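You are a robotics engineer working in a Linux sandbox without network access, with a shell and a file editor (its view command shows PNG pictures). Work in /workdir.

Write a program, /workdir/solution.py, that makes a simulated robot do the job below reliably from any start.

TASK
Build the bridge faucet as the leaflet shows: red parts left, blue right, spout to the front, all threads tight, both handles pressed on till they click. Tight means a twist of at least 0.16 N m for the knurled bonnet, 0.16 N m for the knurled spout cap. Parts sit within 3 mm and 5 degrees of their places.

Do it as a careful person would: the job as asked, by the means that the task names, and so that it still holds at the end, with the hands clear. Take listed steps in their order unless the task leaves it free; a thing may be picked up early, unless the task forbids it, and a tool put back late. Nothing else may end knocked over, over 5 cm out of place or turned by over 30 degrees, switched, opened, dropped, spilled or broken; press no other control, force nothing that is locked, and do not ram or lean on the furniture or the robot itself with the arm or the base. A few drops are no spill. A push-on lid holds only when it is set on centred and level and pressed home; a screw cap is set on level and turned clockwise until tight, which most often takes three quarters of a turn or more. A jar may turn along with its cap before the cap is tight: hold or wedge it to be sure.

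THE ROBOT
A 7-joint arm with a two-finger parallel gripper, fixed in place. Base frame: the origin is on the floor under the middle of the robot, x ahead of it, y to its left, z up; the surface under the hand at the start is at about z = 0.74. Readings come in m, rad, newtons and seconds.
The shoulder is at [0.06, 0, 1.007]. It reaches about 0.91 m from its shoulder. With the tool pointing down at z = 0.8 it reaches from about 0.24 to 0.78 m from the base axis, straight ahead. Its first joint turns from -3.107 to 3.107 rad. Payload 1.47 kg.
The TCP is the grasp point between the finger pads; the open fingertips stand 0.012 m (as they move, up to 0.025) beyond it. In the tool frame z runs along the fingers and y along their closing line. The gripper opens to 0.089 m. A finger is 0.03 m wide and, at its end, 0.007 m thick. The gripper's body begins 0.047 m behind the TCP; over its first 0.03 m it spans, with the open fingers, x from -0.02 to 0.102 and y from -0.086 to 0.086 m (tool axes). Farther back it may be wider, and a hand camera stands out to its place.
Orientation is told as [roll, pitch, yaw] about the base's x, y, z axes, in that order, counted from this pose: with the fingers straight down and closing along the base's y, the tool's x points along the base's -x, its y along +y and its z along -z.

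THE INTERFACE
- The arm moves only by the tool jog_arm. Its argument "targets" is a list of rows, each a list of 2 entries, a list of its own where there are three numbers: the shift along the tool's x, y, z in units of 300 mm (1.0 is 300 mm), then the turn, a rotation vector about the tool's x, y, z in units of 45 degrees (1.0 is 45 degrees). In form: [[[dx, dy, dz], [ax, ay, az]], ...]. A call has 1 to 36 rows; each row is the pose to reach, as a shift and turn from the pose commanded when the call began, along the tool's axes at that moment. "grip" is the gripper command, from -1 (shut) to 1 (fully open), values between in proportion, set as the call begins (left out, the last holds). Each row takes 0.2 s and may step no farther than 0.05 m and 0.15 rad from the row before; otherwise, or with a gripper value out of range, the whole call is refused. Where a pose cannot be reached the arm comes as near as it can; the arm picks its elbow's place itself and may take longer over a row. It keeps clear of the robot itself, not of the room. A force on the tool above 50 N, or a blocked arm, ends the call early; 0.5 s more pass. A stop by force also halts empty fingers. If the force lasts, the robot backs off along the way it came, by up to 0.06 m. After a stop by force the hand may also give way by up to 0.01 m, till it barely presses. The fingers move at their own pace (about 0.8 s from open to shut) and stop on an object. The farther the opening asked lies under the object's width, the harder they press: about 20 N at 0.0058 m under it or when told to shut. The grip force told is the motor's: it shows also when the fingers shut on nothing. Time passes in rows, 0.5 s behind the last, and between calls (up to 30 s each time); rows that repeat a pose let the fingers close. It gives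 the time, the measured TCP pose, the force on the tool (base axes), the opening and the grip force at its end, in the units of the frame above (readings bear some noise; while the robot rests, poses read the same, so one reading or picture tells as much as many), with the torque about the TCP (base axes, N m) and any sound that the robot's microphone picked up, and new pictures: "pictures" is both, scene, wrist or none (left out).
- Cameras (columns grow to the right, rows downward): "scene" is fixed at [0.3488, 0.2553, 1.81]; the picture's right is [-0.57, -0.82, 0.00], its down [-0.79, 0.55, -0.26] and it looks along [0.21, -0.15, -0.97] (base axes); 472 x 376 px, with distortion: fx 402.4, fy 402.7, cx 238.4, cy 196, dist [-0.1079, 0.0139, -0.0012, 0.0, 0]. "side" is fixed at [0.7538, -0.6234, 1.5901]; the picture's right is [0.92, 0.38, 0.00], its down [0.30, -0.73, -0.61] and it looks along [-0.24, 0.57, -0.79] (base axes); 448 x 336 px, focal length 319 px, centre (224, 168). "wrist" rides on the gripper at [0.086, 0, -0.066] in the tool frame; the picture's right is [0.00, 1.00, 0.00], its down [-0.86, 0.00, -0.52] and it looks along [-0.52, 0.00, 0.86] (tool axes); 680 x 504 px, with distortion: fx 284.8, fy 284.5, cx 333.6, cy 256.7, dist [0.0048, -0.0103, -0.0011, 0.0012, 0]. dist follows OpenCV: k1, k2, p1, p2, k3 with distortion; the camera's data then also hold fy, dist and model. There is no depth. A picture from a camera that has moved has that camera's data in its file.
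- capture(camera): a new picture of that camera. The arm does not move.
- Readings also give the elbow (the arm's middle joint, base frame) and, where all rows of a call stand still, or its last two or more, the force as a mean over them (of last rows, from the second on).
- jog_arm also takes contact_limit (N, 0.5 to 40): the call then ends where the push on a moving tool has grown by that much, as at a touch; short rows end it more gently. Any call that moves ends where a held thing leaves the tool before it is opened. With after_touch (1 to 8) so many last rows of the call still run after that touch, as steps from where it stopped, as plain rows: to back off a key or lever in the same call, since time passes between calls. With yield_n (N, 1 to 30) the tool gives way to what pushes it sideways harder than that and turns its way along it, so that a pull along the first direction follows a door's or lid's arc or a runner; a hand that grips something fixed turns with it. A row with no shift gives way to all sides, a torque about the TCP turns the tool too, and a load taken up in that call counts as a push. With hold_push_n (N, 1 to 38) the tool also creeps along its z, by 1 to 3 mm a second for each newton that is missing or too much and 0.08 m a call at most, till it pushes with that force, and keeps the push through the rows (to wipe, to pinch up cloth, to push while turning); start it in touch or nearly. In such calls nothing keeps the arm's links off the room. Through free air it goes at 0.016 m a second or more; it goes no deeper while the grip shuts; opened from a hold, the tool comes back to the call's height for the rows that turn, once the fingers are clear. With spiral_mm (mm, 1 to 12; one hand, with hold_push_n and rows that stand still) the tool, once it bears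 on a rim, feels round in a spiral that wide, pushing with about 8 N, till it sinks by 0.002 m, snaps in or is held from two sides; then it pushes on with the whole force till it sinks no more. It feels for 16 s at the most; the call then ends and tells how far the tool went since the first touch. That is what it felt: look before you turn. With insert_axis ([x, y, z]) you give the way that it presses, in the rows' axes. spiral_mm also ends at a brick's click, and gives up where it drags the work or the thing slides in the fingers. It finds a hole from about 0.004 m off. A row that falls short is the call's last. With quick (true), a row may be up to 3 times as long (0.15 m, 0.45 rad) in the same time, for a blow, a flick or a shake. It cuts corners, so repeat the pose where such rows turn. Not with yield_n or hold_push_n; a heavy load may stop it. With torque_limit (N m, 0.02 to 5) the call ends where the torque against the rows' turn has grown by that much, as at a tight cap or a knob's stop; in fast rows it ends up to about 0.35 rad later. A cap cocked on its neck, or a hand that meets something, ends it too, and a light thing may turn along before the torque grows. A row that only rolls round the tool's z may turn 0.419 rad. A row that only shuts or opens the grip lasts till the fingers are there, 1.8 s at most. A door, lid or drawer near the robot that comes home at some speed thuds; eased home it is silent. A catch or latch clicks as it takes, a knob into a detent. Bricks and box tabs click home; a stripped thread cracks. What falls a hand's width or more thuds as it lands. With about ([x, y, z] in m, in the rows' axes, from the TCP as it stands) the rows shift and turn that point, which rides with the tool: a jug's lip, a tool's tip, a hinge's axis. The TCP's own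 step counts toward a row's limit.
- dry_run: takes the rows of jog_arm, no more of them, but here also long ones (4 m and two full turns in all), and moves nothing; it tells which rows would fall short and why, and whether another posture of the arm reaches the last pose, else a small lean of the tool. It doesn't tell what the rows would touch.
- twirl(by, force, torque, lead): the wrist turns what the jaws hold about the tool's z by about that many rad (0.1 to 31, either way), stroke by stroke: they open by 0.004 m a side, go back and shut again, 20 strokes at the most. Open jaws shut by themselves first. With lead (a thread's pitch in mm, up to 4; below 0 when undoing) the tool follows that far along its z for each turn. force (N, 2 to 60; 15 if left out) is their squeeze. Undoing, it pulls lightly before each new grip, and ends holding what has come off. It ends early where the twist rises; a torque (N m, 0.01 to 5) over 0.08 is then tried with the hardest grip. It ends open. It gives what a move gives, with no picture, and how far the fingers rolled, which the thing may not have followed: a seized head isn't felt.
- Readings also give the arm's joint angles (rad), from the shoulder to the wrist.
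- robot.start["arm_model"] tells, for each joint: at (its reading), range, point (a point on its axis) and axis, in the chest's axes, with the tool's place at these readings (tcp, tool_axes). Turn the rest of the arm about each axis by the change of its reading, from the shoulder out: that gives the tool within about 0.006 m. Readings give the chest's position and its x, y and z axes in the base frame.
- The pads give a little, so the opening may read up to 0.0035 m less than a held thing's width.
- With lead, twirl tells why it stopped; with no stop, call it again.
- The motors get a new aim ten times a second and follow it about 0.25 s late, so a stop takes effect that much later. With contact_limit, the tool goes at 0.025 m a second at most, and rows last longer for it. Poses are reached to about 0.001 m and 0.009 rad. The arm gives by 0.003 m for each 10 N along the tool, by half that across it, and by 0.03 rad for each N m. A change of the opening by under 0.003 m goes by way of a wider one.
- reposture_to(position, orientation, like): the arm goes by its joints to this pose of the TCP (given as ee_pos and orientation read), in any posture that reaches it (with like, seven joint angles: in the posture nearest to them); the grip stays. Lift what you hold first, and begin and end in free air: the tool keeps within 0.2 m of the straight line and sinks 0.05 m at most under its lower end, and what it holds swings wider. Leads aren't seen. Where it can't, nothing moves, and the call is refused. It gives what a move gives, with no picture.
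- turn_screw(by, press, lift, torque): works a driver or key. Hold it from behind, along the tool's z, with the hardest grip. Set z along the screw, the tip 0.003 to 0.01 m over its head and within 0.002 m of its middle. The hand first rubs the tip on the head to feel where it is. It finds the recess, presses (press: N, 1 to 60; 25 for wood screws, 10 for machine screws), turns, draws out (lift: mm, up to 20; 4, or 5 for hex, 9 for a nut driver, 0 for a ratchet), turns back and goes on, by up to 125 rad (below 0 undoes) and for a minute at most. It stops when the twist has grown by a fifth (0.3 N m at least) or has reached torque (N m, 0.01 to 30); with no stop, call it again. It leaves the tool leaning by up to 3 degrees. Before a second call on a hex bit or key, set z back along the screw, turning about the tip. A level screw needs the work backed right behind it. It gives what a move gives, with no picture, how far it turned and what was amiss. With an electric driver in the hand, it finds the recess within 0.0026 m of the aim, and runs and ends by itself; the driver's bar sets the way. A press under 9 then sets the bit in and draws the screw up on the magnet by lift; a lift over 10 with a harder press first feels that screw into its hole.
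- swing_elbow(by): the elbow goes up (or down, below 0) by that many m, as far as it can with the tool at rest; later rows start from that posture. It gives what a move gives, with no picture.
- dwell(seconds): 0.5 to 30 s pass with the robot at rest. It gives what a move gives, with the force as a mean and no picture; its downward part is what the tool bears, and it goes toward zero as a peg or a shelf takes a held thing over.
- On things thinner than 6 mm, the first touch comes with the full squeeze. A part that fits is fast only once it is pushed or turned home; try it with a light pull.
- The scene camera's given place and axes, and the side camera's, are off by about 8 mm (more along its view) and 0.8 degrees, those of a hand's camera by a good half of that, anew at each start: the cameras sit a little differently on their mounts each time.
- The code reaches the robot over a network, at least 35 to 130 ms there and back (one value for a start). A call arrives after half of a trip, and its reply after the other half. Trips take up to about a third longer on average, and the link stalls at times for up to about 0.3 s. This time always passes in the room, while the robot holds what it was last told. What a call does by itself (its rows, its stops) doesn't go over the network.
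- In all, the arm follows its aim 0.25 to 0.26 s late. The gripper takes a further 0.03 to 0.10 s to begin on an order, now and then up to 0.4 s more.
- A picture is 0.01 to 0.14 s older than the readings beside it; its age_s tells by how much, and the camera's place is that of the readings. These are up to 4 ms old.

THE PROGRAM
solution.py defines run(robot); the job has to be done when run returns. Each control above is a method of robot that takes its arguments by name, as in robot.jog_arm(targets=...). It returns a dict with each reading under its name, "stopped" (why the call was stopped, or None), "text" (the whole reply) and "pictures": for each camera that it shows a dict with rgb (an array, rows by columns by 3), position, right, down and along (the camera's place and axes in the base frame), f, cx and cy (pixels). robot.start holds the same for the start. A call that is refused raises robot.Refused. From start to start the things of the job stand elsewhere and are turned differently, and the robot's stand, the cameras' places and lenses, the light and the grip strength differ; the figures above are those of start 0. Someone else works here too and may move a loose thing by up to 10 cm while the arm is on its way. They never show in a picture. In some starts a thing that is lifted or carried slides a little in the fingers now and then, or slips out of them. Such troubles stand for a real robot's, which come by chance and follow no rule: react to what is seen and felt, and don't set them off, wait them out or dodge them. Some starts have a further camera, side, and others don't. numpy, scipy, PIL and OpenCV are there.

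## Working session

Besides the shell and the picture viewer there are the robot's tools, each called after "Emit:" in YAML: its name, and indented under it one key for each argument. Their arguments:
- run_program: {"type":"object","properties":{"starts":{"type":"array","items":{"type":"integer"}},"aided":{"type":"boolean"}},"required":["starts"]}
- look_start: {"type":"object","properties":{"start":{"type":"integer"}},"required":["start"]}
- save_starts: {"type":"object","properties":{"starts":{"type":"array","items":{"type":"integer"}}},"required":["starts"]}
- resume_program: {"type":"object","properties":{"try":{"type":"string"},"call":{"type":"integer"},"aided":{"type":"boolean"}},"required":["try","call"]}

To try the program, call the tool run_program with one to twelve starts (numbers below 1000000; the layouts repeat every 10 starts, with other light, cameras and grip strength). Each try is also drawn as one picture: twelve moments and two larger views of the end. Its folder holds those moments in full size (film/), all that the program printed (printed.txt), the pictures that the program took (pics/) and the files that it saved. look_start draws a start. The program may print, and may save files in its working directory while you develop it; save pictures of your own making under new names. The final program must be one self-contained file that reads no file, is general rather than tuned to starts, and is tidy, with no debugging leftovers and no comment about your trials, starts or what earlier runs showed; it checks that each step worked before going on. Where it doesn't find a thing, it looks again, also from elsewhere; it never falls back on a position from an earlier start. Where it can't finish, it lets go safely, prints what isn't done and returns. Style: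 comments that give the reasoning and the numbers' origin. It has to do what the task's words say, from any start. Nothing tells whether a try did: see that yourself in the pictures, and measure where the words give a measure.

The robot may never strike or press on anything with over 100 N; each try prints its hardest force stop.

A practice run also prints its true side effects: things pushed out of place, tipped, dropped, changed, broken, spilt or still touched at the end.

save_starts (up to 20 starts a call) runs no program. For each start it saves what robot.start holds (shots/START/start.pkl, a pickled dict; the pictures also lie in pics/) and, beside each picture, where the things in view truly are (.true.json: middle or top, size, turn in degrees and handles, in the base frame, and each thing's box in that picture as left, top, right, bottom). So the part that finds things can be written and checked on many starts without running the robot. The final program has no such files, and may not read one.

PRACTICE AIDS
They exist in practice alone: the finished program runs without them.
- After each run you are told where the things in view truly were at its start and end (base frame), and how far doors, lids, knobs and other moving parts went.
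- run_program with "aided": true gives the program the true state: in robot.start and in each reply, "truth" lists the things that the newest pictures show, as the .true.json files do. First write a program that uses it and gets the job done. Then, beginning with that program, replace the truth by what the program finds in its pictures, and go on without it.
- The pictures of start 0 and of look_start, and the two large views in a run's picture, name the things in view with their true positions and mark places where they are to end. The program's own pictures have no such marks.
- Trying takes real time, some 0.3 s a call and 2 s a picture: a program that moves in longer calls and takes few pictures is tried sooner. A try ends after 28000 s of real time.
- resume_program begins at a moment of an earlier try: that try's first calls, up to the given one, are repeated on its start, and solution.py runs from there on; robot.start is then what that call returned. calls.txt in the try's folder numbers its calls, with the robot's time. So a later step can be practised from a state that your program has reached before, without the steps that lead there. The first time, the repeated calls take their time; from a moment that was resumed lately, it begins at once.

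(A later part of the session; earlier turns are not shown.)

```bash
cd /workdir; cat src/2_*.py
```

```text
# ---------------------------------------------------------------- pictures

def ramp(value, low, high):
    return np.clip((value - low) / (high - low), 0, 1)


def chroma(rgb):
    """log(R/G) and log(G/B), which hardly change with brightness; the 8 tames dark noise."""
    logs = np.log(rgb.astype(np.float32) + 8)
    return logs[..., :2] - logs[..., 1:]


def sample(image, pixels):
    return cv2.remap(image, pixels.astype(np.float32), None, cv2.INTER_LINEAR,
                     borderMode=cv2.BORDER_REPLICATE)


@dataclass
class Camera:
    """What is learnt about the wrist camera at this start."""
    error: np.ndarray           # its true pose in the frame of the told one
    wood: np.ndarray            # chroma of the table; other colours are counted from it


class View:
    """A wrist picture, taken at rest."""

    def __init__(self, picture, camera, tool, width):
        self.rgb, self.camera, self.tool, self.width = picture["rgb"], camera, tool, width
        self.told = shift(picture["position"])
        axes = np.column_stack([picture["right"], picture["down"], picture["along"]])
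        self.told[:3, :3] = Rotation.from_matrix(axes).as_matrix()
        self.focal = np.array([picture["f"], picture.get("fy", picture["f"])])
        self.centre = np.array([picture["cx"], picture["cy"]]) - 0.5     # as array indices
        self.dist = np.array(picture.get("dist", np.zeros(5)), float)
        self.size = np.array(self.rgb.shape[1::-1])

    @property
    def eye(self):
        return self.told @ self.camera.error

    def project(self, points):
        eye = self.eye
        local = (points - eye[:3, 3]) @ eye[:3, :3]
        depth = np.maximum(local[..., 2], 0.005)
        x, y = local[..., 0] / depth, local[..., 1] / depth
        k1, k2, p1, p2, k3 = self.dist
        r2 = np.minimum(x * x + y * y, 3)       # the polynomial holds only up to the picture's corners
        gain = 1 + r2 * (k1 + r2 * (k2 + r2 * k3)) + np.clip(2 * p1 * y + 2 * p2 * x, -0.1, 0.1)
        return np.stack([x * gain + p2 * r2, y * gain + p1 * r2], -1) * self.focal + self.centre

    def rays(self, pixels):
        """Unit rays in the camera's frame."""
        flat = cv2.undistortPoints(((pixels - self.centre) / self.focal)[:, None], np.eye(3), self.dist)
        return unit(np.c_[flat[:, 0], np.ones(len(flat))])

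    def paint(self, mask, pieces, pose):
        for piece in pieces:
            pixels = self.project(place(pose, piece)).round().astype(np.int32)
            cv2.fillConvexPoly(mask, cv2.convexHull(pixels), 1)

    def unhidden(self, others=(), before=None):
        """1 where neither the hand, nor the picture's border, nor the other parts hide things; of
        these, if a point is given, only the pieces that lie before it."""
        hidden = np.ones(self.rgb.shape[:2], np.uint8)
        hidden[1:-1, 1:-1] = 0
        self.paint(hidden, PALM[:1] + finger_boxes(self.width), self.tool)
        eye = self.eye[:3, 3]
        far = np.inf if before is None else norm(before - eye)
        for part in others:
            self.paint(hidden, [piece for piece in part.shape.pieces
                                if norm(place(part.pose, piece.mean(0)) - eye) < far], part.pose)
        return 1 - cv2.dilate(hidden, np.ones((7, 7))).astype(np.float32)

    def shows(self, point):
        return sample(self.unhidden(), self.project(point)[None, None])[0, 0] > 0.9

    @cached_property
    def colours(self):
        """How much each pixel looks like each material, from 0 to 1.

        Counted from the wood's chroma, brass lies near (0.05, 0.4), red (0.8, -0.1), blue
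        (-0.45, -0.7), the boards (-0.29, -0.26) and white (-0.15, -0.15). Shade and glare
        move wood along the line b = 1.3 a. The ramps lie midway between these clusters.
        """
        rgb = cv2.GaussianBlur(self.rgb.astype(np.float32), (0, 0), 0.6)
        a, b = np.moveaxis(chroma(rgb) - self.camera.wood, -1, 0)
        yellow = b - 1.3 * a
        # White has no colour of its own: it has far more blue light than its surroundings.
        around = cv2.medianBlur(np.ascontiguousarray(self.rgb[..., 2]), 71)
        bright = np.log((rgb[..., 2] + 8) / (around.astype(np.float32) + 8))
        return {
            "brass": ramp(yellow, 0.1, 0.26) * ramp(b, -0.16, -0.04),
            "glint": ramp(rgb[..., 1], 215, 240) * ramp(bright, -0.1, 0.1) * ramp(b, -0.36, -0.28),
            "red": ramp(a - np.maximum(b, 0), 0.15, 0.4),
            "blue": ramp(-b, 0.36, 0.52),
            "white": ramp(bright, 0.08, 0.3) * ramp(-b, 0.02, 0.1) * ramp(b, -0.36, -0.28),
            "board": ramp(-a, 0.2, 0.25) * ramp(b, -0.42, -0.34) * ramp(-b, 0.14, 0.2),
            "wood": ramp(a, -0.1, -0.05) * ramp(-abs(yellow), -0.2, -0.12),
            "peg": ramp(a, -0.15, 0),
        }

    @cached_property
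    def contrast(self):
        """Channels in which edges are sought; colour counts more than light, which shadows share."""
        r, g, b = np.moveaxis(self.rgb.astype(np.float32), -1, 0)
        return np.dstack([(r + g + b) / 3, 2.5 * (r - g), 2.5 * (g - b)])

    @cached_property
    def features(self):
        grey = cv2.cvtColor(self.rgb, cv2.COLOR_RGB2GRAY)
        sift = cv2.SIFT_create(2500, contrastThreshold=0.01)
        points, descriptors = sift.detectAndCompute(grey, self.unhidden().astype(np.uint8))
        # SIFT doubles the picture first, which puts its points a quarter pixel too far.
        return self.rays(np.array([point.pt for point in points]) - 0.25), descriptors


def calibrate(views):
    """The camera's mounting error, at which the rays to a feature seen in two views meet,
    and those features' places."""
    pairs, rays = [], []
    for i, j in itertools.combinations(range(len(views)), 2):
        (rays_i, marks_i), (rays_j, marks_j) = views[i].features, views[j].features
        for best, second in cv2.BFMatcher().knnMatch(marks_i, marks_j, k=2):
            if best.distance < 0.7 * second.distance:
                pairs.append((i, j))
                rays.append((rays_i[best.queryIdx], rays_j[best.trainIdx]))
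    if len(pairs) < 200:
        raise Trouble("too few features to calibrate the camera")
    pairs, rays = np.array(pairs), np.array(rays)
    told = np.array([view.told for view in views])

    def meet(error, chosen):
        eyes = (told @ shift(error[:3]) @ turn(error[3:]))[pairs[chosen]]
        first, second = np.einsum("nkij,nkj->kni", eyes[..., :3, :3], rays[chosen])
        base, across = eyes[:, 1, :3, 3] - eyes[:, 0, :3, 3], np.cross(first, second)
        sine = norm(across, axis=1) + 1e-9
        depths = [(np.cross(base, ray) * across).sum(1) / sine ** 2 for ray in (second, first)]
        miss = (base * across).sum(1) / sine / np.hypot(*depths) * views[0].focal[0]
        sound = (sine > 0.15) & (np.minimum(*depths) > 0.1) & (np.maximum(*depths) < 1)
        return miss, eyes[:, 0, :3, 3] + first * depths[0][:, None], sound

    error = np.zeros(6)
    for gate in (16, 3, 0.8):       # px; false matches drop out as the estimate sharpens
        miss, _, sound = meet(error, slice(None))
        chosen = sound & (abs(miss) < gate)
        error = least_squares(lambda guess: meet(guess, chosen)[0], error,
                              loss="cauchy", f_scale=gate / 4, x_scale=0.01).x
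    return shift(error[:3]) @ turn(error[3:]), meet(error, chosen)[1]


# ---------------------------------------------------------------- fitting outlines

def trace(pixels, points, gap):
    """Evenly spaced points on the convex hull of a projected point set, with outward normals."""
    order = cv2.convexHull(pixels.astype(np.float32), returnPoints=False)[:, 0]
    order = np.append(order, order[0])
    sides = np.diff(pixels[order], axis=0)
    lengths = norm(sides, axis=1) + 1e-9
    ends = np.cumsum(lengths)
    along = np.arange(0, ends[-1], gap)
    side = np.searchsorted(ends, along)
    share = ((ends[side] - along) / lengths[side])[:, None]
    return (points[order[side]] * share + points[order[side + 1]] * (1 - share),
            sides[side, ::-1] * (1, -1) / lengths[side, None], pixels[order])


def outline(shape, pose, view):
    """Points on the silhouette and on the mouths that face the camera, their normals in the
    picture, and which of them are on the silhouette."""
    points = place(pose, shape.points)
    pixels = view.project(points).clip(-50, view.size + 50)
    corner, span = pixels.min(0) - 3, np.ptp(pixels, axis=0) + 7
    gap = max(1.5, span.max() / 60)
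    cuts = np.cumsum([len(piece) for piece in shape.pieces])[:-1]
    traced = [trace(*piece, gap) for piece in zip(np.split(pixels, cuts), np.split(points, cuts))]
    mask = np.zeros((span[::-1] * 3).astype(int), np.uint8)       # thirds of a pixel
    for _, _, hull in traced:
        cv2.fillConvexPoly(mask, ((hull - corner) * 3).round().astype(np.int32), 1)
    points, normals = (np.vstack([piece[k] for piece in traced]) for k in (0, 1))
    outside = sample(mask, ((view.project(points) + 0.7 * normals - corner) * 3)[None])[0] == 0
    points, normals = points[outside], normals[outside]
    count = len(points)
    for radius, height, cosine in shape.mouths:
        ring = place(pose, lathe([(radius, height)]))
        if unit(view.eye[:3, 3] - ring.mean(0)) @ pose[:3, 2] / cosine > 1:
            more, more_normals, _ = trace(view.project(ring), ring, min(gap, 2.5))
            points, normals = np.vstack([points, more]), np.vstack([normals, more_normals])
    return points, normals, np.arange(len(points)) < count


ANY_WAY = (1, 1, 1, 1, 1, 1)        # how freely a fit may shift and turn along x, y, z
UPRIGHT = (1, 1, 1, 0, 0, 1)
RESTING = (1, 1, 0, 0, 0, 1)


class Fitter:
    """Fits a part's outline to a few views."""

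    def __init__(self, part, views, others=(), held=False):
        self.shape, self.views, self.held = part.shape, views, held
        self.loose = not (held or part.fitted or part.shape is BODY)
        colours = [part.colour]
        if part.colour == "brass" or part.shape is CARTRIDGE:       # a cartridge's stem is brass
            colours += ["brass", "glint"]
        self.inside = [np.max([view.colours[colour] for colour in colours], 0) for view in views]
        self.unhidden = [view.unhidden(others, part.middle if others and part.fitted else None) for view in views]

    def edges(self, pose, reach):
        """For each view that shows the outline, its visible points and the strength of an edge
        at every quarter pixel within reach along their normals."""
        for index, view in enumerate(self.views):
            points, normals, outer = outline(self.shape, pose, view)
            if len(points) < 8:
                continue
            pixels = view.project(points)
            seen = sample(self.unhidden[index], pixels[None])[0] > 0.9
            share = seen.mean()
            if self.shape is CARTRIDGE and not self.held and tilt_of(pose) < 20 * DEG:
                seen &= points[:, 2] > pose[2, 3] + 21 * MM         # its foot is in a holder or a post
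            if (seen & outer).sum() < 8:
                continue
            steps = np.arange(-reach - 3, reach + 3.1, 0.25)
            across = pixels[seen, None] + normals[seen, None] * steps[:, None]
            profile = sample(view.contrast, across)
            # The change over 1.5 px, against the brightness there ...
            change = norm(profile[:, 15:-9] - profile[:, 9:-15], axis=2) / (profile[..., 0].mean(1)[:, None] + 30)
            # ... and the part's colour in the 3 px inside less that in the 3 px outside.
            colour = sample(self.inside[index], across)
            total = np.cumsum(colour, axis=1)
            drop = (total[:, 11:-13] + total[:, 12:-12] - total[:, :-24] - total[:, 23:-1]) / 11
            yield SimpleNamespace(view=view, share=share, points=points[seen], normals=normals[seen],
                                  outer=outer[seen], steps=steps[12:-12], colour=colour,
                                  strength=np.tanh(change) + 0.6 * drop * outer[seen, None])

    def refine(self, pose, reaches=(10, 8, 5, 4, 3, 2), freedom=ANY_WAY, frame=None, stiffness=0):
        """Robust Gauss-Newton steps that move the outline onto the edges.

        Freedom is told along and about the axes of frame, by default upright in the part's
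        middle; a unit step is 1 mm or 0.04 rad. Stiffness holds the fit to the given pose
        in the ways that the views hardly show.
        """
        scale, total = np.array(freedom) * np.repeat([MM, 0.04], 3), np.zeros(6)
        for reach in reaches:
            *axes, pivot = (shift(place(pose, self.shape.middle)) if frame is None else frame)[:3].T
            axes, rows, misses, weights = np.array(axes), [], [], []
            for edge in self.edges(pose, reach):
                points, project = edge.points, edge.view.project
                moves = np.concatenate([np.broadcast_to(axes[:, None], (3, *points.shape)),
                                        np.cross(axes[:, None], points - pivot)]) * scale[:, None, None]
                rows.append(((project(points + moves) - project(points)) * edge.normals).sum(2).T)
                misses.append(edge.steps[edge.strength.argmax(1)])
                weights.append(ramp(edge.strength.max(1), 0.08, 0.4))
            if not rows:
                break
            rows, misses, weights = np.vstack(rows), np.concatenate(misses), np.concatenate(weights)
            step = np.zeros(6)
            for spread in (reach, reach / 2, reach / 4, reach / 4, reach / 4):
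                weighted = rows.T * weights / (1 + ((misses - rows @ step) / spread) ** 2)
                step = np.linalg.solve(weighted @ rows + (0.2 * reach + stiffness) * np.eye(6),
                                       weighted @ misses - stiffness * total)
            total += step
            pose = shift((step * scale)[:3] @ axes) @ turn((step * scale)[3:] @ axes, pivot) @ pose
        return pose

    def score(self, pose):
        """About the share of the silhouette that lies on an edge; a third does by chance. Mouths
        add to it or take from it, and a loose part must stand out in its own colour."""
        hits, colour, seen = 0, 0, 0
        for edge in self.edges(pose, 4):
            near = edge.strength[:, abs(edge.steps) <= 0.75].max(1)
            hit = ramp(near / (edge.strength.max(1) + 1e-6), 0.6, 0.9) * ramp(near, 0.08, 0.2)
            hits += edge.share * (hit[edge.outer].sum() + 1.5 * (hit[~edge.outer] - 0.4).sum()) / len(hit) \
                * (len(hit) / edge.outer.sum()) ** 0.7
            colour += edge.share * (edge.colour[edge.outer, 8:24].mean() - edge.colour[edge.outer, -20:].mean())
            seen += edge.share
        if not seen:
            return 0
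        stands_out = ramp(colour / seen, -0.05, 0.35) if self.loose else 1
        return hits / max(seen, 0.6 * min(len(self.views), 2)) * stands_out

    def best(self, guesses, freedom=ANY_WAY, doubt=lambda pose: 0):
        """The best score, less the doubt about its pose, that the guesses lead to, and that pose."""
        # The first steps only shift, lest a guess that is merely off lose its orientation.
        shifts = np.multiply(freedom, (1, 1, 1, 0.1, 0.1, 0.3))
        rough = [self.refine(self.refine(pose, (10, 7), shifts), (5, 4), freedom) for pose in guesses]
        rough.sort(key=self.score, reverse=True)
        fine = [self.refine(pose, (5, 3, 3, 2, 2), freedom) for pose in rough[:6]]
        return max(((self.score(pose) - doubt(pose), pose) for pose in fine), key=lambda pair: pair[0])

    def in_hand(self, expected, drops):
        """Where a held part is. It can slide down by about one of the drops (mm), pivot about the
        closing line and spin about its own axis. The camera sees the first two as a shift up
        or down, so the edges that run across tell; of like fits the least change is taken."""
        view = self.views[0]
        closing = view.tool[:3, 1]
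        across = unit(np.cross(closing, expected[:3, 2]))
        pinch = shift(place(view.tool, Z * (fingertip(view.width) - 12 * MM)))
        pinch[:3, :3] = np.c_[across, closing, np.cross(across, closing)]
        # The spout hangs from a thin tube and pivots easily; the others hardly do.
        angles, doubt = ((0, -4, 4, -8, 8, -13, 13), 0.01) if self.shape is SPOUT else ((0, -6, 6, -13, 13), 0.02)

        def match(pose):
            return sum(np.average(edge.strength.max(1), weights=edge.normals[:, 1] ** 2 + 0.1)
                       for edge in self.edges(pose, 0.5))

        fits = []
        for drop, angle in itertools.product(drops, angles):
            guess = shift(-Z * drop * MM) @ pinch @ turn(Y * angle * DEG) @ inv(pinch) @ expected
            pose = self.refine(guess, (6, 4, 2, 2), (0.2, 0.1, 0.7, 0, 0.4, 0.3), pinch, 10)
            fits.append((match(pose) * (1 - 0.015 * abs(drop) - doubt * abs(angle)), pose))
        return max(fits, key=lambda pair: pair[0])[1]
```

```bash
cd /workdir; cat src/3_*.py src/4_*.py
```

```text
# ---------------------------------------------------------------- the table

class Grid:
    """Cells over the table: all that the arm can reach in front of it, and a rim beyond."""

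    def __init__(self, cell):
        self.cell, self.corner = cell, np.array([0.1, -0.95])
        self.shape = (round(1.0 / cell), round(1.9 / cell))
        self.xy = np.moveaxis(np.indices(self.shape), 0, -1) * cell + self.corner

    def index(self, points):
        cells = ((points[..., :2] - self.corner) / self.cell).round().astype(int)
        return tuple(np.moveaxis(cells.clip(0, np.array(self.shape) - 1), -1, 0))

    def polygon(self, points):
        """The footprint of a convex point set, for OpenCV's drawing."""
        return cv2.convexHull(np.column_stack(self.index(points)[::-1]).astype(np.int32))

    def disc(self, radius):
        return cv2.getStructuringElement(cv2.MORPH_ELLIPSE, (2 * round(radius / self.cell) + 1,) * 2)

    def votes(self, views, colour, heights, others=()):
        """For each height, the colour's mean over the views that see a cell there. It is high
        only where the views agree; one view alone counts half."""
        total = np.zeros((len(heights), *self.shape, 2), np.float32)
        for view in views:
            unhidden = view.unhidden(others)
            image = np.dstack([view.colours[colour] * unhidden, unhidden])
            for level, height in zip(total, heights):
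                level += sample(image, view.project(np.dstack([self.xy, np.broadcast_to(height, self.shape)])))
        return total[..., 0] / np.maximum(total[..., 1], 2)


COARSE, FINE = Grid(4 * MM), Grid(2 * MM)


def wider_than(mask, width):
    return cv2.morphologyEx(mask.astype(np.uint8), cv2.MORPH_OPEN, FINE.disc(width / 2))


def stand_on(heights, pieces, pose):
    """Raises a height map to the tops of these pieces."""
    layer = np.zeros_like(heights)
    for points in sorted((place(pose, piece) for piece in pieces), key=lambda points: points[:, 2].max()):
        cv2.fillConvexPoly(layer, FINE.polygon(points), points[:, 2].max())
    return np.maximum(heights, layer)


class Scene:
    """Where the faucet body, the parts and the obstacles are."""

    def __init__(self, parts):
        self.parts, self.body = parts, Part("faucet body", BODY, "brass")
        self.table = 0.74                                           # as told; measured later
        self.ground = np.full(FINE.shape, self.table, np.float32)   # table, boards and slab
        self.furniture = self.ground + 0.2                          # with pegs, leaflet and walls

    def known(self, but=None):
        return [part for part in [self.body, *self.parts] if part.pose is not None and part is not but]

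    def heights(self, but=None):
        heights = self.furniture
        for part in self.known(but):
            heights = stand_on(heights, part.shape.pieces, part.pose)
        return heights

    def lay(self, shape, turned, spot):
        """The pose of a shape that is turned so and rests on the ground with its middle over spot."""
        pose = turned @ shift(-shape.middle)
        lowest = place(pose, shape.points)[:, 2].min()
        return shift(np.append(spot[:2], self.ground[FINE.index(spot)] - lowest)) @ pose

    def ways_to_lie(self, shape, spot):
        for tilt in shape.rests:
            if tilt % 180:      # a tipped handle lies on two arms, hence the 45 degrees
                turns = [turn(Z * heading * DEG) @ turn(Y * tilt * DEG) @ turn(Z * 45 * DEG)
                         for heading in range(0, 360, 30 if shape is CARTRIDGE else 45)]
            else:
                turns = [turn(Z * heading * DEG) @ turn(Y * tilt * DEG)
                         for heading in ((0, 30, 60) if shape.period else (0,))]
            yield from (self.lay(shape, turned, spot) for turned in turns)

    def fit_loose(self, part, views, guesses):
        """The best score and pose of a part that should neither float nor sink into the ground."""
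        low, high = cv2.erode(self.ground, FINE.disc(4 * MM)), cv2.dilate(self.ground, FINE.disc(4 * MM))

        def doubt(pose):
            points = place(pose, part.shape.points)
            cells = FINE.index(points)
            off = max((points[:, 2] - high[cells]).min(), (low[cells] - points[:, 2]).max())
            return 0.15 * ramp(off, 1.5 * MM, 5 * MM)

        fitter = Fitter(part, views, self.known(part))
        score, pose = fitter.best(guesses, doubt=doubt)
        if part.shape is COLLAR and pose[2, 2] < 0:         # both its faces are alike
            pose = pose @ turn(X * np.pi, COLLAR.middle)
        if part.shape is not SPOUT:
            # Standing flat is by far the likeliest, and pins down three of the six numbers.
            upright = self.lay(part.shape, turn(Z * heading_of(pose[:, 0])), place(pose, part.shape.middle))
            flat = fitter.best([upright], RESTING)
            if flat[0] > score - 0.08:
                return flat
        return score, pose

    def seat_of(self, part, height):
        return self.body.pose @ shift((part.across, 0, height))

    def move_body(self, pose):
        for part in self.parts:
            if part.fitted:
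                part.pose = pose @ inv(self.body.pose) @ part.pose
        self.body.pose = pose

    def spots(self, part, views):
        """Likely places of a small part, best first: its colour, just over the ground."""
        cells = FINE.index(COARSE.xy)
        level = self.ground[cells] + min(part.shape.middle[2], 14 * MM)
        votes = COARSE.votes(views, part.colour, [level], self.known(part))[0]
        votes = cv2.GaussianBlur(votes ** 2 * (cv2.dilate(self.furniture[cells], COARSE.disc(0.008)) < self.table + 0.05), (0, 0), 2)
        peaks = np.argwhere((votes == cv2.dilate(votes, COARSE.disc(0.02))) & (votes > 0.04))
        peaks = sorted(map(tuple, peaks), key=lambda peak: -votes[peak])[:5]
        return [np.append(COARSE.xy[peak], level[peak]) for peak in peaks]

    def sweeps(self, part, views):
        """Likely poses of a long part: where its spine, lying in any way, meets most colour."""
        levels = np.arange(0.01, 0.14, 0.01)
        volume = COARSE.votes(views, part.colour, self.table + levels, self.known(part)) ** 2
        found = []
        for tilt, heading in itertools.product(part.shape.rests, range(0, 360, 5)):
            turned = turn(Z * heading * DEG) @ turn(Y * tilt * DEG)
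            lowest = min(0, place(turned, part.shape.points)[:, 2].min())
            for support in (0,) if part is self.body else (0, BOARD):
                pose = shift(Z * (support - lowest)) @ turned
                match = sum(np.roll(volume[abs(levels - point[2]).argmin()],
                                    -(point[:2] / COARSE.cell).round().astype(int), (0, 1))
                            for point in place(pose, part.shape.spine))
                cell = np.unravel_index(match.argmax(), match.shape)
                found.append((match.max(), shift(np.append(COARSE.xy[cell], self.table)) @ pose))
        return [pose for _, pose in sorted(found, key=lambda pair: -pair[0])[:4]]

    def candidates(self, part, views):
        """Scores and poses that the part may have, best first, apart from what known parts explain."""
        if len(part.shape.spine) > 1:
            return [self.fit_loose(part, views, self.sweeps(part, views))]
        found = []
        for spot in self.spots(part, views):
            nearest = sorted((view for view in views if view.shows(spot)),
                             key=lambda view: norm(view.eye[:3, 3] - spot))[:3]
            found.append(self.fit_loose(part, nearest, self.ways_to_lie(part.shape, spot)))
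        return sorted(found, key=lambda pair: -pair[0])

    def find_body(self, views):
        """The brass is the same from both sides, so the slab's speckles tell where the front is."""
        def speckle(pose):
            strip = place(pose, np.mgrid[-120:120:2, -76:-44:2, 20:21].reshape(3, -1).T * MM)
            return sum(np.median(abs(np.diff(sample(view.contrast, view.project(strip)[None])[0, :, 0])))
                       for view in views)

        _, pose = Fitter(self.body, views).best(self.sweeps(self.body, views), UPRIGHT)
        return max(pose, pose @ turn(Z * np.pi), key=speckle)

    def map_ground(self, views):
        """The boards are the large blue-grey rectangles. What is wider than a part and no view
        shows as table, board or slab is taken to be tall."""
        ground = np.full(FINE.shape, self.table, np.float32)
        boards = wider_than(FINE.votes(views, "board", [self.table + BOARD], self.known())[0] > 0.45, 0.016)
        for contour in cv2.findContours(boards, cv2.RETR_EXTERNAL, cv2.CHAIN_APPROX_SIMPLE)[0]:
            if cv2.contourArea(contour) * FINE.cell ** 2 > 0.01:
                corners = cv2.boxPoints(cv2.minAreaRect(contour)).round().astype(np.int32)
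                cv2.fillConvexPoly(ground, corners, self.table + BOARD)
        self.furniture = self.ground = stand_on(ground, [SLAB], self.body.pose)
        covered = cv2.dilate(self.heights(), FINE.disc(0.012)) > self.table + MM
        bare = FINE.votes(views, "wood", [self.table], self.known())[0] > 0.25
        own_stand = norm(FINE.xy, axis=2) < 0.42
        _, patches = cv2.connectedComponents(wider_than(bare | covered | own_stand, 0.03))
        tall = wider_than(patches != patches[FINE.index(self.body.pose[:3, 3])], 0.07)
        # The leaflet leans back by 20 degrees; 16 are granted to whatever faces the robot.
        rise = np.zeros_like(ground)
        for row in range(1, len(rise)):
            rise[row] = tall[row] * (rise[row - 1] + FINE.cell / np.tan(16 * DEG))
        self.furniture = self.ground + rise + tall * np.float32(0.05)
        self.furniture[norm(FINE.xy - SHOULDER[:2], axis=2) < 0.11] = SHOULDER[2] + 0.08      # the arm's foot

    def map_pegs(self, views):
        """The boards carry wooden holders and pegs, up to 12 mm or up to 34 mm high."""
        on_board = (abs(self.ground - self.table - BOARD) < MM).astype(np.uint8)
        low, high = FINE.votes(views, "peg", self.table + BOARD + np.array([0.008, 0.022]), self.known()) > 0.55
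        pegs = cv2.erode(on_board, FINE.disc(0.014)) * low * np.where(high, 0.035, 0.013).astype(np.float32)
        self.furniture = np.maximum(self.furniture, self.ground + cv2.dilate(pegs, FINE.disc(0.002)))
        for part in self.known():
            if part.shape is SPOUT and not part.fitted and tilt_of(part.pose) < 10 * DEG:       # it hides its peg
                self.furniture = stand_on(self.furniture, [lathe([(8, 0), (8, 35)])], part.pose)

    def free_spots(self, part):
        """Level places within easy reach and clear of other things, best first."""
        heights = self.heights(part)
        steps = cv2.morphologyEx(heights, cv2.MORPH_GRADIENT, FINE.disc(FINE.cell)) > MM
        level, clear = (cv2.distanceTransform(mask.astype(np.uint8), cv2.DIST_L2, 3) * FINE.cell
                        for mask in (~steps, heights < self.table + 0.06))
        merit = np.minimum(level, 0.1) + 0.5 * np.minimum(clear, 0.25) - 0.5 * abs(norm(FINE.xy, axis=2) - 0.5)
        merit[(FINE.xy[..., 0] < 0.4) | (abs(FINE.xy[..., 1]) > 0.4)] = -1      # well inside the table
        for _ in range(3):
            spot = FINE.xy[np.unravel_index(merit.argmax(), FINE.shape)]
            merit[norm(FINE.xy - spot, axis=2) < 0.12] = -1
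            yield spot


# ---------------------------------------------------------------- the arm

SHOULDER = np.array([0.06, 0, 1.007])
TOOL_AT_ZERO = np.diag([-1.0, 1, -1])       # the tool's axes at orientation (0, 0, 0)


def outward(point):
    return unit((point[:3] - SHOULDER) * (1, 1, 0))


def lean_out(pose, angle):
    """Swings the fingers away from the robot about the TCP, which lengthens the reach."""
    return turn(np.cross(outward(pose[:3, 3]), Z) * angle, pose[:3, 3]) @ pose


def pointing_down(point, lean=0, roll=0):
    """At roll 0 the camera is on the far side and the last joint in mid-range."""
    return lean_out(shift(point) @ turn(Z * (heading_of(outward(point)) + roll)) @ turn(X * np.pi), lean)


class Chain:
    """The arm's kinematics, from the model that the robot tells."""

    def __init__(self, start):
        model = start["arm_model"]
        chest, tool = shift(start["chest position"]), shift(model["tcp"])
        chest[:3, :3], tool[:3, :3] = np.transpose(start["chest axes"]), np.transpose(model["tool_axes"])
        self.at, self.tool = np.array(model["at"]), chest @ tool
        self.points, self.axes = place(chest, model["point"]), unit(model["axis"] @ chest[:3, :3].T)
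        self.low, self.high = (np.array(model["range"]) + (0.1, -0.1)).T

    def forward(self, joints):
        """The tool's pose, and a point and the axis of each joint."""
        pose, points, axes = np.eye(4), [], []
        for point, axis, angle in zip(self.points, self.axes, joints - self.at):
            points.append(place(pose, point))
            axes.append(pose[:3, :3] @ axis)
            pose = pose @ turn(axis * angle, point)
        return pose @ self.tool, np.array(points), np.array(axes)

    def follow(self, pose, joints):
        """The joints at which the arm arrives at pose from these, by least motion as in a jog;
        None if it doesn't, or only with the elbow all but straight."""
        for _ in range(40):
            tool, points, axes = self.forward(joints)
            miss = np.append(pose[:3, 3] - tool[:3, 3], 0.3 * rotvec_of(pose @ inv(tool)))
            if norm(miss) < 0.3 * MM:
                bend = np.cross(unit(points[3] - points[1]), unit(points[5] - points[3])) @ axes[3]
                return joints if abs(bend) > 0.25 else None
            rates = np.vstack([np.cross(axes, tool[:3, 3] - points).T, 0.3 * axes.T])
            step = np.zeros(7)
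            for _ in range(2):      # the second time without joints that press on their stops
                rates[:, (joints + step < self.low) & (step < 0) | (joints + step > self.high) & (step > 0)] = 0
                step = rates.T @ np.linalg.solve(rates @ rates.T + 1e-4 * np.eye(6), miss)
                step *= min(1, 0.3 / (abs(step).max() + 1e-9))
            joints = np.clip(joints + step, self.low, self.high)
        return None

    def solve(self, pose):
        """A posture with the elbow up, from a start with the arm in the target's plane."""
        wrist = place(pose, -0.25 * Z)
        if norm(wrist - SHOULDER) > 0.72:       # upper arm, forearm and the wrist's offset
            return None
        joints = np.array([heading_of(outward(wrist)), 0, 0, 1.8, 0, 1.3, 0])
        joints[6] = spin_of(inv(self.forward(joints)[0]) @ pose)
        return self.follow(pose, np.clip(joints, self.low, self.high))


class Arm:
    """The robot's controls in terms of poses. Moves return why they stopped, or None."""

    def __init__(self, robot):
        self.robot, self.reading, self.chain = robot, robot.start, Chain(robot.start)
        self.offset = np.zeros(3)       # of the position readings against the camera's
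        self.camera = Camera(np.eye(4), np.zeros(2))
        self.mount = None               # the camera's pose in the tool frame
        self.heard = ""

    @property
    def pose(self):
        pose = shift(self.reading["ee_pos"] + self.offset)
        pose[:3, :3] = Rotation.from_euler("xyz", self.reading["orientation"]).as_matrix() @ TOOL_AT_ZERO
        return pose

    @property
    def joints(self):
        return np.array(self.reading["joint angles"])

    @property
    def width(self):
        return self.reading["width"]

    def call(self, control, **arguments):
        try:
            self.reading = getattr(self.robot, control)(**arguments)
        except self.robot.Refused as refusal:
            raise NoWay(f"{control} was refused: {refusal}") from refusal
        self.heard += f" {self.reading.get('heard', '')}"
        return self.reading["stopped"]

    def jog(self, poses, **options):
        """Rows count from the measured pose, so each call also makes up for the last one's miss."""
        poses = [self.pose, *poses]
        for first in range(0, len(poses) - 1, 36):
            ways = inv(poses[first]) @ poses[first + 1:first + 37]
            rows = [[(way[:3, 3] / 0.3).tolist(), (rotvec_of(way) / (45 * DEG)).tolist()] for way in ways.round(9)]
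            stopped = self.call("jog_arm", targets=rows, **options)
            if stopped:
                return stopped
        return None

    def feel(self, path, limit=8, step=5 * MM):
        """Goes along the path slowly enough to stop at a touch."""
        corners = [self.pose, *path]
        return self.jog([pose for pair in zip(corners, corners[1:]) for pose in line(*pair, step, 0.05)],
                        contact_limit=limit)

    def repose(self, joints):
        """Short legs, as only in those the joints are sure to go straight."""
        legs = int(abs(joints - self.joints)[:6].max() / 0.7) + 1
        for posture in np.linspace(self.joints, joints, legs + 1)[1:]:
            pose = self.chain.forward(posture)[0]
            orientation = Rotation.from_matrix(pose[:3, :3] @ TOOL_AT_ZERO).as_euler("xyz")
            if stopped := self.call("reposture_to", position=(pose[:3, 3] - self.offset).tolist(),
                                    orientation=orientation.tolist(), like=posture.tolist()):
                return stopped
        return None

    def carry(self, joints):
        """The same way as repose, but at 0.1 m/s, so that a part that slips out isn't thrown."""
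        poses, posture = [self.pose], self.joints
        for step in np.linspace(posture, joints, int(abs(joints - posture).max() / 0.01) + 2):
            pose = self.chain.forward(step)[0]
            if len(line(poses[-1], pose, 0.018, 0.1)) > 1 and posture is not None:
                poses.append(pose)
                posture = self.chain.follow(pose, posture)
        if posture is None or abs(posture - joints).max() > 0.5:
            return self.repose(joints)
        return self.jog(poses[1:] + [pose])

    def steer(self, point, target, tolerance):
        """Brings a point that rides with the tool over the target. The joints stick and slip in
        steps of about 1 mm, so it takes some nudges till one ends close enough."""
        for _ in range(14):
            miss = target - place(self.pose, point)
            if norm(miss[:2]) < tolerance and abs(miss[2]) < 1.2 * MM:
                return
            self.jog(line(self.pose, shift(0.7 * miss) @ self.pose, 5 * MM))
            tolerance *= 1.05

    def open_to(self, width):
        self.jog([self.pose], grip=min(1, 2 * width / WIDE_OPEN - 1))

    def look(self):
        """A still row first, as a picture may be older than its readings."""
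        self.jog([self.pose], pictures="wrist")
        return View(self.reading["pictures"]["wrist"], self.camera, self.pose, self.width)

    def calibrate(self, views):
        """Learns the camera's error and the readings' offset; gives the features' places."""
        self.camera.error, points = calibrate(views)
        turns = np.vstack([np.c_[view.tool[:3, :3], np.eye(3)] for view in views])
        levers = np.concatenate([view.told[:3, 3] - view.tool[:3, 3] for view in views])
        change = np.linalg.lstsq(turns, levers, rcond=None)[0][3:]
        self.offset += change
        for view in views:
            view.tool = shift(change) @ view.tool
        self.mount = inv(views[0].tool) @ views[0].eye
        return points
```

```bash
cd /workdir; cat src/5_*.py
```

```text
# ---------------------------------------------------------------- planning

BALL = unit(np.array([way for way in itertools.product((-2, -1, 0, 1, 2), repeat=3) if max(map(abs, way)) == 2]))
NOTHING = np.zeros((0, 3))


@dataclass
class Access:
    """A way down to a working pose."""
    joints: np.ndarray          # the posture at its top, in free air
    path: list                  # tool poses from there down


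class Planner:
    """Finds poses and ways that keep the hand, its load and the arm over the height map."""

    def __init__(self, scene, chain, part=None):
        self.scene, self.chain, self.part = scene, chain, part
        self.heights = scene.heights(part)
        self.tight, self.roomy = (cv2.dilate(self.heights, FINE.disc(margin * MM)) for margin in (2, 8))
        # For fast moves, and a little more for their ends, which are reached only to a millimetre or two.
        self.wide = cv2.dilate(self.roomy, FINE.disc(6 * MM)) + np.float32(14 * MM)
        self.wider = cv2.dilate(self.wide, FINE.disc(8 * MM)) + np.float32(8 * MM)

    @staticmethod
    def clearance(heights, points):
        return (points[:, 2] - heights[FINE.index(points)]).min()

    def hand_fits(self, pose, hold, heights):
        """The fingertips may come within 1 mm; each 20 mm up the hand keeps 1 mm more off."""
        for width in (hold.width, hold.opening):
            hand = hand_points(width)
            spare = MM + (fingertip(width) - hand[:, 2:]) / 20
            if self.clearance(heights, place(pose, hand) - spare * Z) < 0:
                return False
        return True

    def air(self, joints, points):
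        """Clearance for a fast move of these points on the tool, and of forearm and wrist (55 mm balls)."""
        tool, pivots, _ = self.chain.forward(joints)
        spine = np.vstack([np.linspace(pivots[3], pivots[5], 6), place(tool, [-0.25 * Z, -0.21 * Z])])
        links = (spine[:, None] + 0.05 * BALL).reshape(-1, 3)
        return self.clearance(self.wide, np.vstack([links, place(tool, points)]))

    def route(self, start, goal, points):
        """Postures between which the joints can go straight: the direct way, or the lowest over things."""
        def above(joints, height):
            pose = self.chain.forward(joints)[0]
            for ease in np.linspace(0, 1, 8):       # high up the reach is shorter
                way = Z * max(0, height - pose[2, 3]) - 0.1 * ease * outward(pose[:3, 3])
                raised = self.chain.follow(lean_out(shift(way) @ pose, 0.6 * ease), joints)
                if raised is not None:
                    return raised
            return joints

        def routes():
            yield [goal]
            for height in self.scene.table + np.array([0.15, 0.22, 0.29, 0.36, 0.43]):
                up, down = above(start, height), above(goal, height)
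                yield from ([up, goal], [down, goal], [up, down, goal])
            yield [up, self.chain.solve(HOME), down, goal]

        for route in routes():
            if all(self.air(joints, points) > 0 for a, b in zip([start] + route, route)
                   for joints in np.linspace(a, b, int(abs(b - a).max() / 0.03) + 2)):
                return route
        raise NoWay("no free way for the arm")

    def viewpoints(self, target, distance, count, mount, shuffle):
        """Postures that see the target from well different sides, unhidden if that can be."""
        options = []
        for roll, lean, farther in itertools.product(np.arange(-2.8, 2.9, 0.4), (0, 0.25, 0.5, -0.3), (0, 0.05, 0.1, 0.17)):
            pose = pointing_down(target, lean, roll)
            eye = pose @ mount
            ray = eye[:3, :3] @ unit(np.array([0, -0.15, 1]))       # a little ahead of the fingertips
            pose = shift(target - ray * (distance + farther) - eye[:3, 3]) @ pose
            if self.clearance(self.wider, place(pose, hand_points(WIDE_OPEN))) > 0.01:
                hidden = self.clearance(self.heights, target - ray * np.arange(0.03, distance, 0.004)[:, None]) < 0
                options.append((0.1 * abs(roll) + abs(lean) + 6 * farther + 1.5 * hidden + shuffle(), ray, pose))
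        chosen = []
        while options and len(chosen) < count:
            options.sort(key=lambda option: -option[0] - sum(4 * ramp(option[1] @ ray, 0.65, 1) for ray, _ in chosen))
            _, ray, pose = options.pop()
            joints = self.chain.solve(pose)
            if joints is not None and self.air(joints, NOTHING) > 0:
                chosen.append((ray, joints))
        return sorted((joints for _, joints in chosen), key=lambda joints: joints[6])

    def access(self, pose, hold, grip, straight):
        """The way down to the part, or with it, whose last stretch is plumb; None if there is none."""
        if not self.hand_fits(pose, hold, self.tight):
            return None
        joints = self.chain.solve(pose)
        if joints is None or self.air(joints, NOTHING) < 0:
            return None
        hand, load = place(pose, hand_points(hold.opening)), place(pose @ inv(grip), self.part.shape.points)
        rise = max(straight + 8 * MM, load[:, 2].max() + 22 * MM - hand[:, 2].min())
        plumb = shift(Z * straight) @ pose
        joints = self.chain.follow(plumb, joints)
        if joints is None:
            return None
        for lean in (0, 0.1, 0.2, 0.3):
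            top = lean_out(shift(Z * (rise + 0.05 * lean)) @ pose, lean)
            top[2, 3] -= min(0, self.clearance(self.wider, place(top @ inv(pose), np.vstack([hand, load]))))
            posture = self.chain.follow(top, joints)
            if (posture is not None and self.air(posture, NOTHING) > 5 * MM
                    and all(self.hand_fits(step, hold, self.tight) for step in line(plumb, top, 0.02))):
                return Access(posture, [top, plumb, pose])
        return None

    @staticmethod
    def cramped(pose):
        """From 0 to 1 as the wrist comes so near the arm's foot that the elbow is all but folded."""
        return ramp(-norm((place(pose, -0.25 * Z) - SHOULDER)[:2]), -0.33, -0.24)

    def awkwardness(self, pose):
        """Least with the fingers down or leaning away, and the last joint in mid-range."""
        away = outward(pose[:3, 3])
        return ((tilt_of(-pose) / (40 * DEG)) ** 2 - 0.3 * pose[:3, 2] @ away - 0.2 * pose[:3, 0] @ away
                + 4 * self.cramped(pose))

    def first_access(self, poses, hold, grip, straight):
        poses = sorted((pose for pose in poses if self.cramped(pose) < 1),
                       key=lambda pose: self.awkwardness(pose) - 0.5 * self.hand_fits(pose, hold, self.roomy))
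        return next(filter(None, (self.access(pose, hold, grip, straight) for pose in poses)), None)

    def to_seat(self, hold, grip):
        part = self.part
        seat = self.scene.seat_of(part, part.seat.rest)
        if not hold.for_fitting or tilt_of(-grip) > 95 * DEG:
            return None
        return self.first_access([seat @ spin @ grip for spin in part.shape.spins], hold, grip,
                                 part.seat.top + 5 * MM - part.seat.rest)

    @cached_property
    def free_spots(self):
        return list(self.scene.free_spots(self.part))

    def to_table(self, hold, grip, lying):
        """A way to lay the part down on a free spot, tilted as in the given pose."""
        if tilt_of(-lying @ grip) > 72 * DEG:
            return None
        for spot in self.free_spots:
            poses = [self.scene.lay(self.part.shape, turn(Z * heading * DEG) @ turn(rotvec_of(lying)), spot) @ grip
                     for heading in range(0, 360, 45)]
            if access := self.first_access(poses, hold, grip, 0.02):
                return access
        return None

    def grips(self, hold):
        """Every grip in which the hand touches the part with its pads alone, and its demerit."""
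        boxes = np.array(finger_boxes(hold.width + 3 * MM) + PALM + CAMERA_BOXES)
        for slant, edge, depth in itertools.product(range(-150, 151, 10) if hold.turned != END_TO_END else [0],
                                                    (0, -9 * MM, 9 * MM), hold.depths):
            grip = hold.grip(slant * DEG, edge, depth)
            points = place(shift(-3 * MM * Z) @ inv(grip), self.part.shape.points)[:, None]
            if not ((points > boxes.min(1)) & (points < boxes.max(1))).all(2).any():
                yield grip, (slant / 40) ** 2 + abs(slant) / 60 + 60 * abs(edge) + 0.6 * hold.depths.index(depth)

    def pick(self, shuffle):
        """The best hold, grip and access from which the part can go straight to its seat, else to
        the table in a better pose, else to a freer spot; and in those cases how it is to lie."""
        part, options = self.part, []
        pose = part.pose
        if not part.shape.period:       # so that one of the spins has a level closing line
            level = np.cross(Z, pose[:3, 2] + 0.001 * outward(part.middle))
            pose = pose @ turn(Z * (heading_of(level @ pose[:3, :3]) - np.pi / 2))
        for wide in part.shape.holds:
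            narrow = replace(wide, slack=6 * MM)
            for (grip, demerit), spin in itertools.product(self.grips(wide), part.shape.spins):
                tool = pose @ spin @ grip
                if tilt_of(-tool) < 70 * DEG and abs(tool[2, 1]) < 0.55 and self.hand_fits(tool, narrow, self.tight):
                    hold = wide if self.hand_fits(tool, wide, self.tight) else narrow
                    cost = (demerit + self.awkwardness(tool) + abs(tool[2, 1]) + shuffle() + 1.5 * (hold is narrow)
                            - 0.8 * self.hand_fits(tool, hold, self.roomy))
                    options.append((cost, hold, grip, tool))
        options.sort(key=lambda option: option[0])
        # It may stand on a 34 mm peg or in a 14 mm holder.
        straight = 0.04 if part.shape in (SPOUT, COLLAR) else 0.02
        if part.fitted:
            straight = max(0.02, self.scene.table + part.seat.top + 8 * MM - pose[2, 3])
        reach = lru_cache(None)(lambda index: self.access(options[index][3], *options[index][1:3], straight))

        def lying(grip, tool, tilt):
            """Turned about the closing line, to the side on which the hand leans least."""
            if tilt == "as it is":
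                return tool @ inv(grip)
            return min((turn(grip[:3, 1] * sign * tilt * DEG) for sign in (1, -1)), key=lambda way: (way @ grip)[2, 2])

        tilts = [tilt for tilt in part.shape.lay_downs if tilt == 0 or tilt * DEG < tilt_of(pose) - 0.2]
        for tilt in [None, *tilts, "as it is"]:
            tried = set()
            for index, (_, hold, grip, tool) in enumerate(options):
                if id(grip) not in tried and reach(index):
                    tried.add(id(grip))
                    way = None if tilt is None else lying(grip, tool, tilt)
                    if self.to_seat(hold, grip) if way is None else self.to_table(hold, grip, way):
                        return hold, grip, reach(index), way
        raise Trouble("no way to grip it")

    def strokes(self):
        """The access to the start of the longest free clockwise stroke, up to 165 degrees, and its angle."""
        part, hold, step = self.part, self.part.shape.holds[0], 15 * DEG
        seat = self.scene.seat_of(part, part.seat.rest - part.seat.thread)
        best = (0, None)
        for slant in np.array([0, 10, -10, 20, -20, 30, -30]) * DEG:
            grip = hold.grip(slant)
            starts = sorted((seat @ spin @ grip for spin in part.shape.spins),
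                            key=lambda pose: self.awkwardness(turn(-Z * np.pi / 2, seat[:3, 3]) @ pose))
            for start in starts:
                access = self.access(start, hold, grip, 0.02)
                joints, count = access and access.joints, 0
                while joints is not None and count < 12:
                    pose = turn(-Z * step * count, seat[:3, 3]) @ start
                    before, joints = joints, self.chain.follow(pose, joints)
                    if (joints is None or count and abs(joints - before)[:3].max() > 0.1
                            or not self.hand_fits(pose, hold, self.tight) or self.air(joints, NOTHING) < 0):
                        break
                    best = max(best, (step * count, access), key=lambda pair: pair[0])
                    count += 1
            if best[0] > 40 * DEG:
                return best[::-1]
        raise Trouble("no room to turn it")
```

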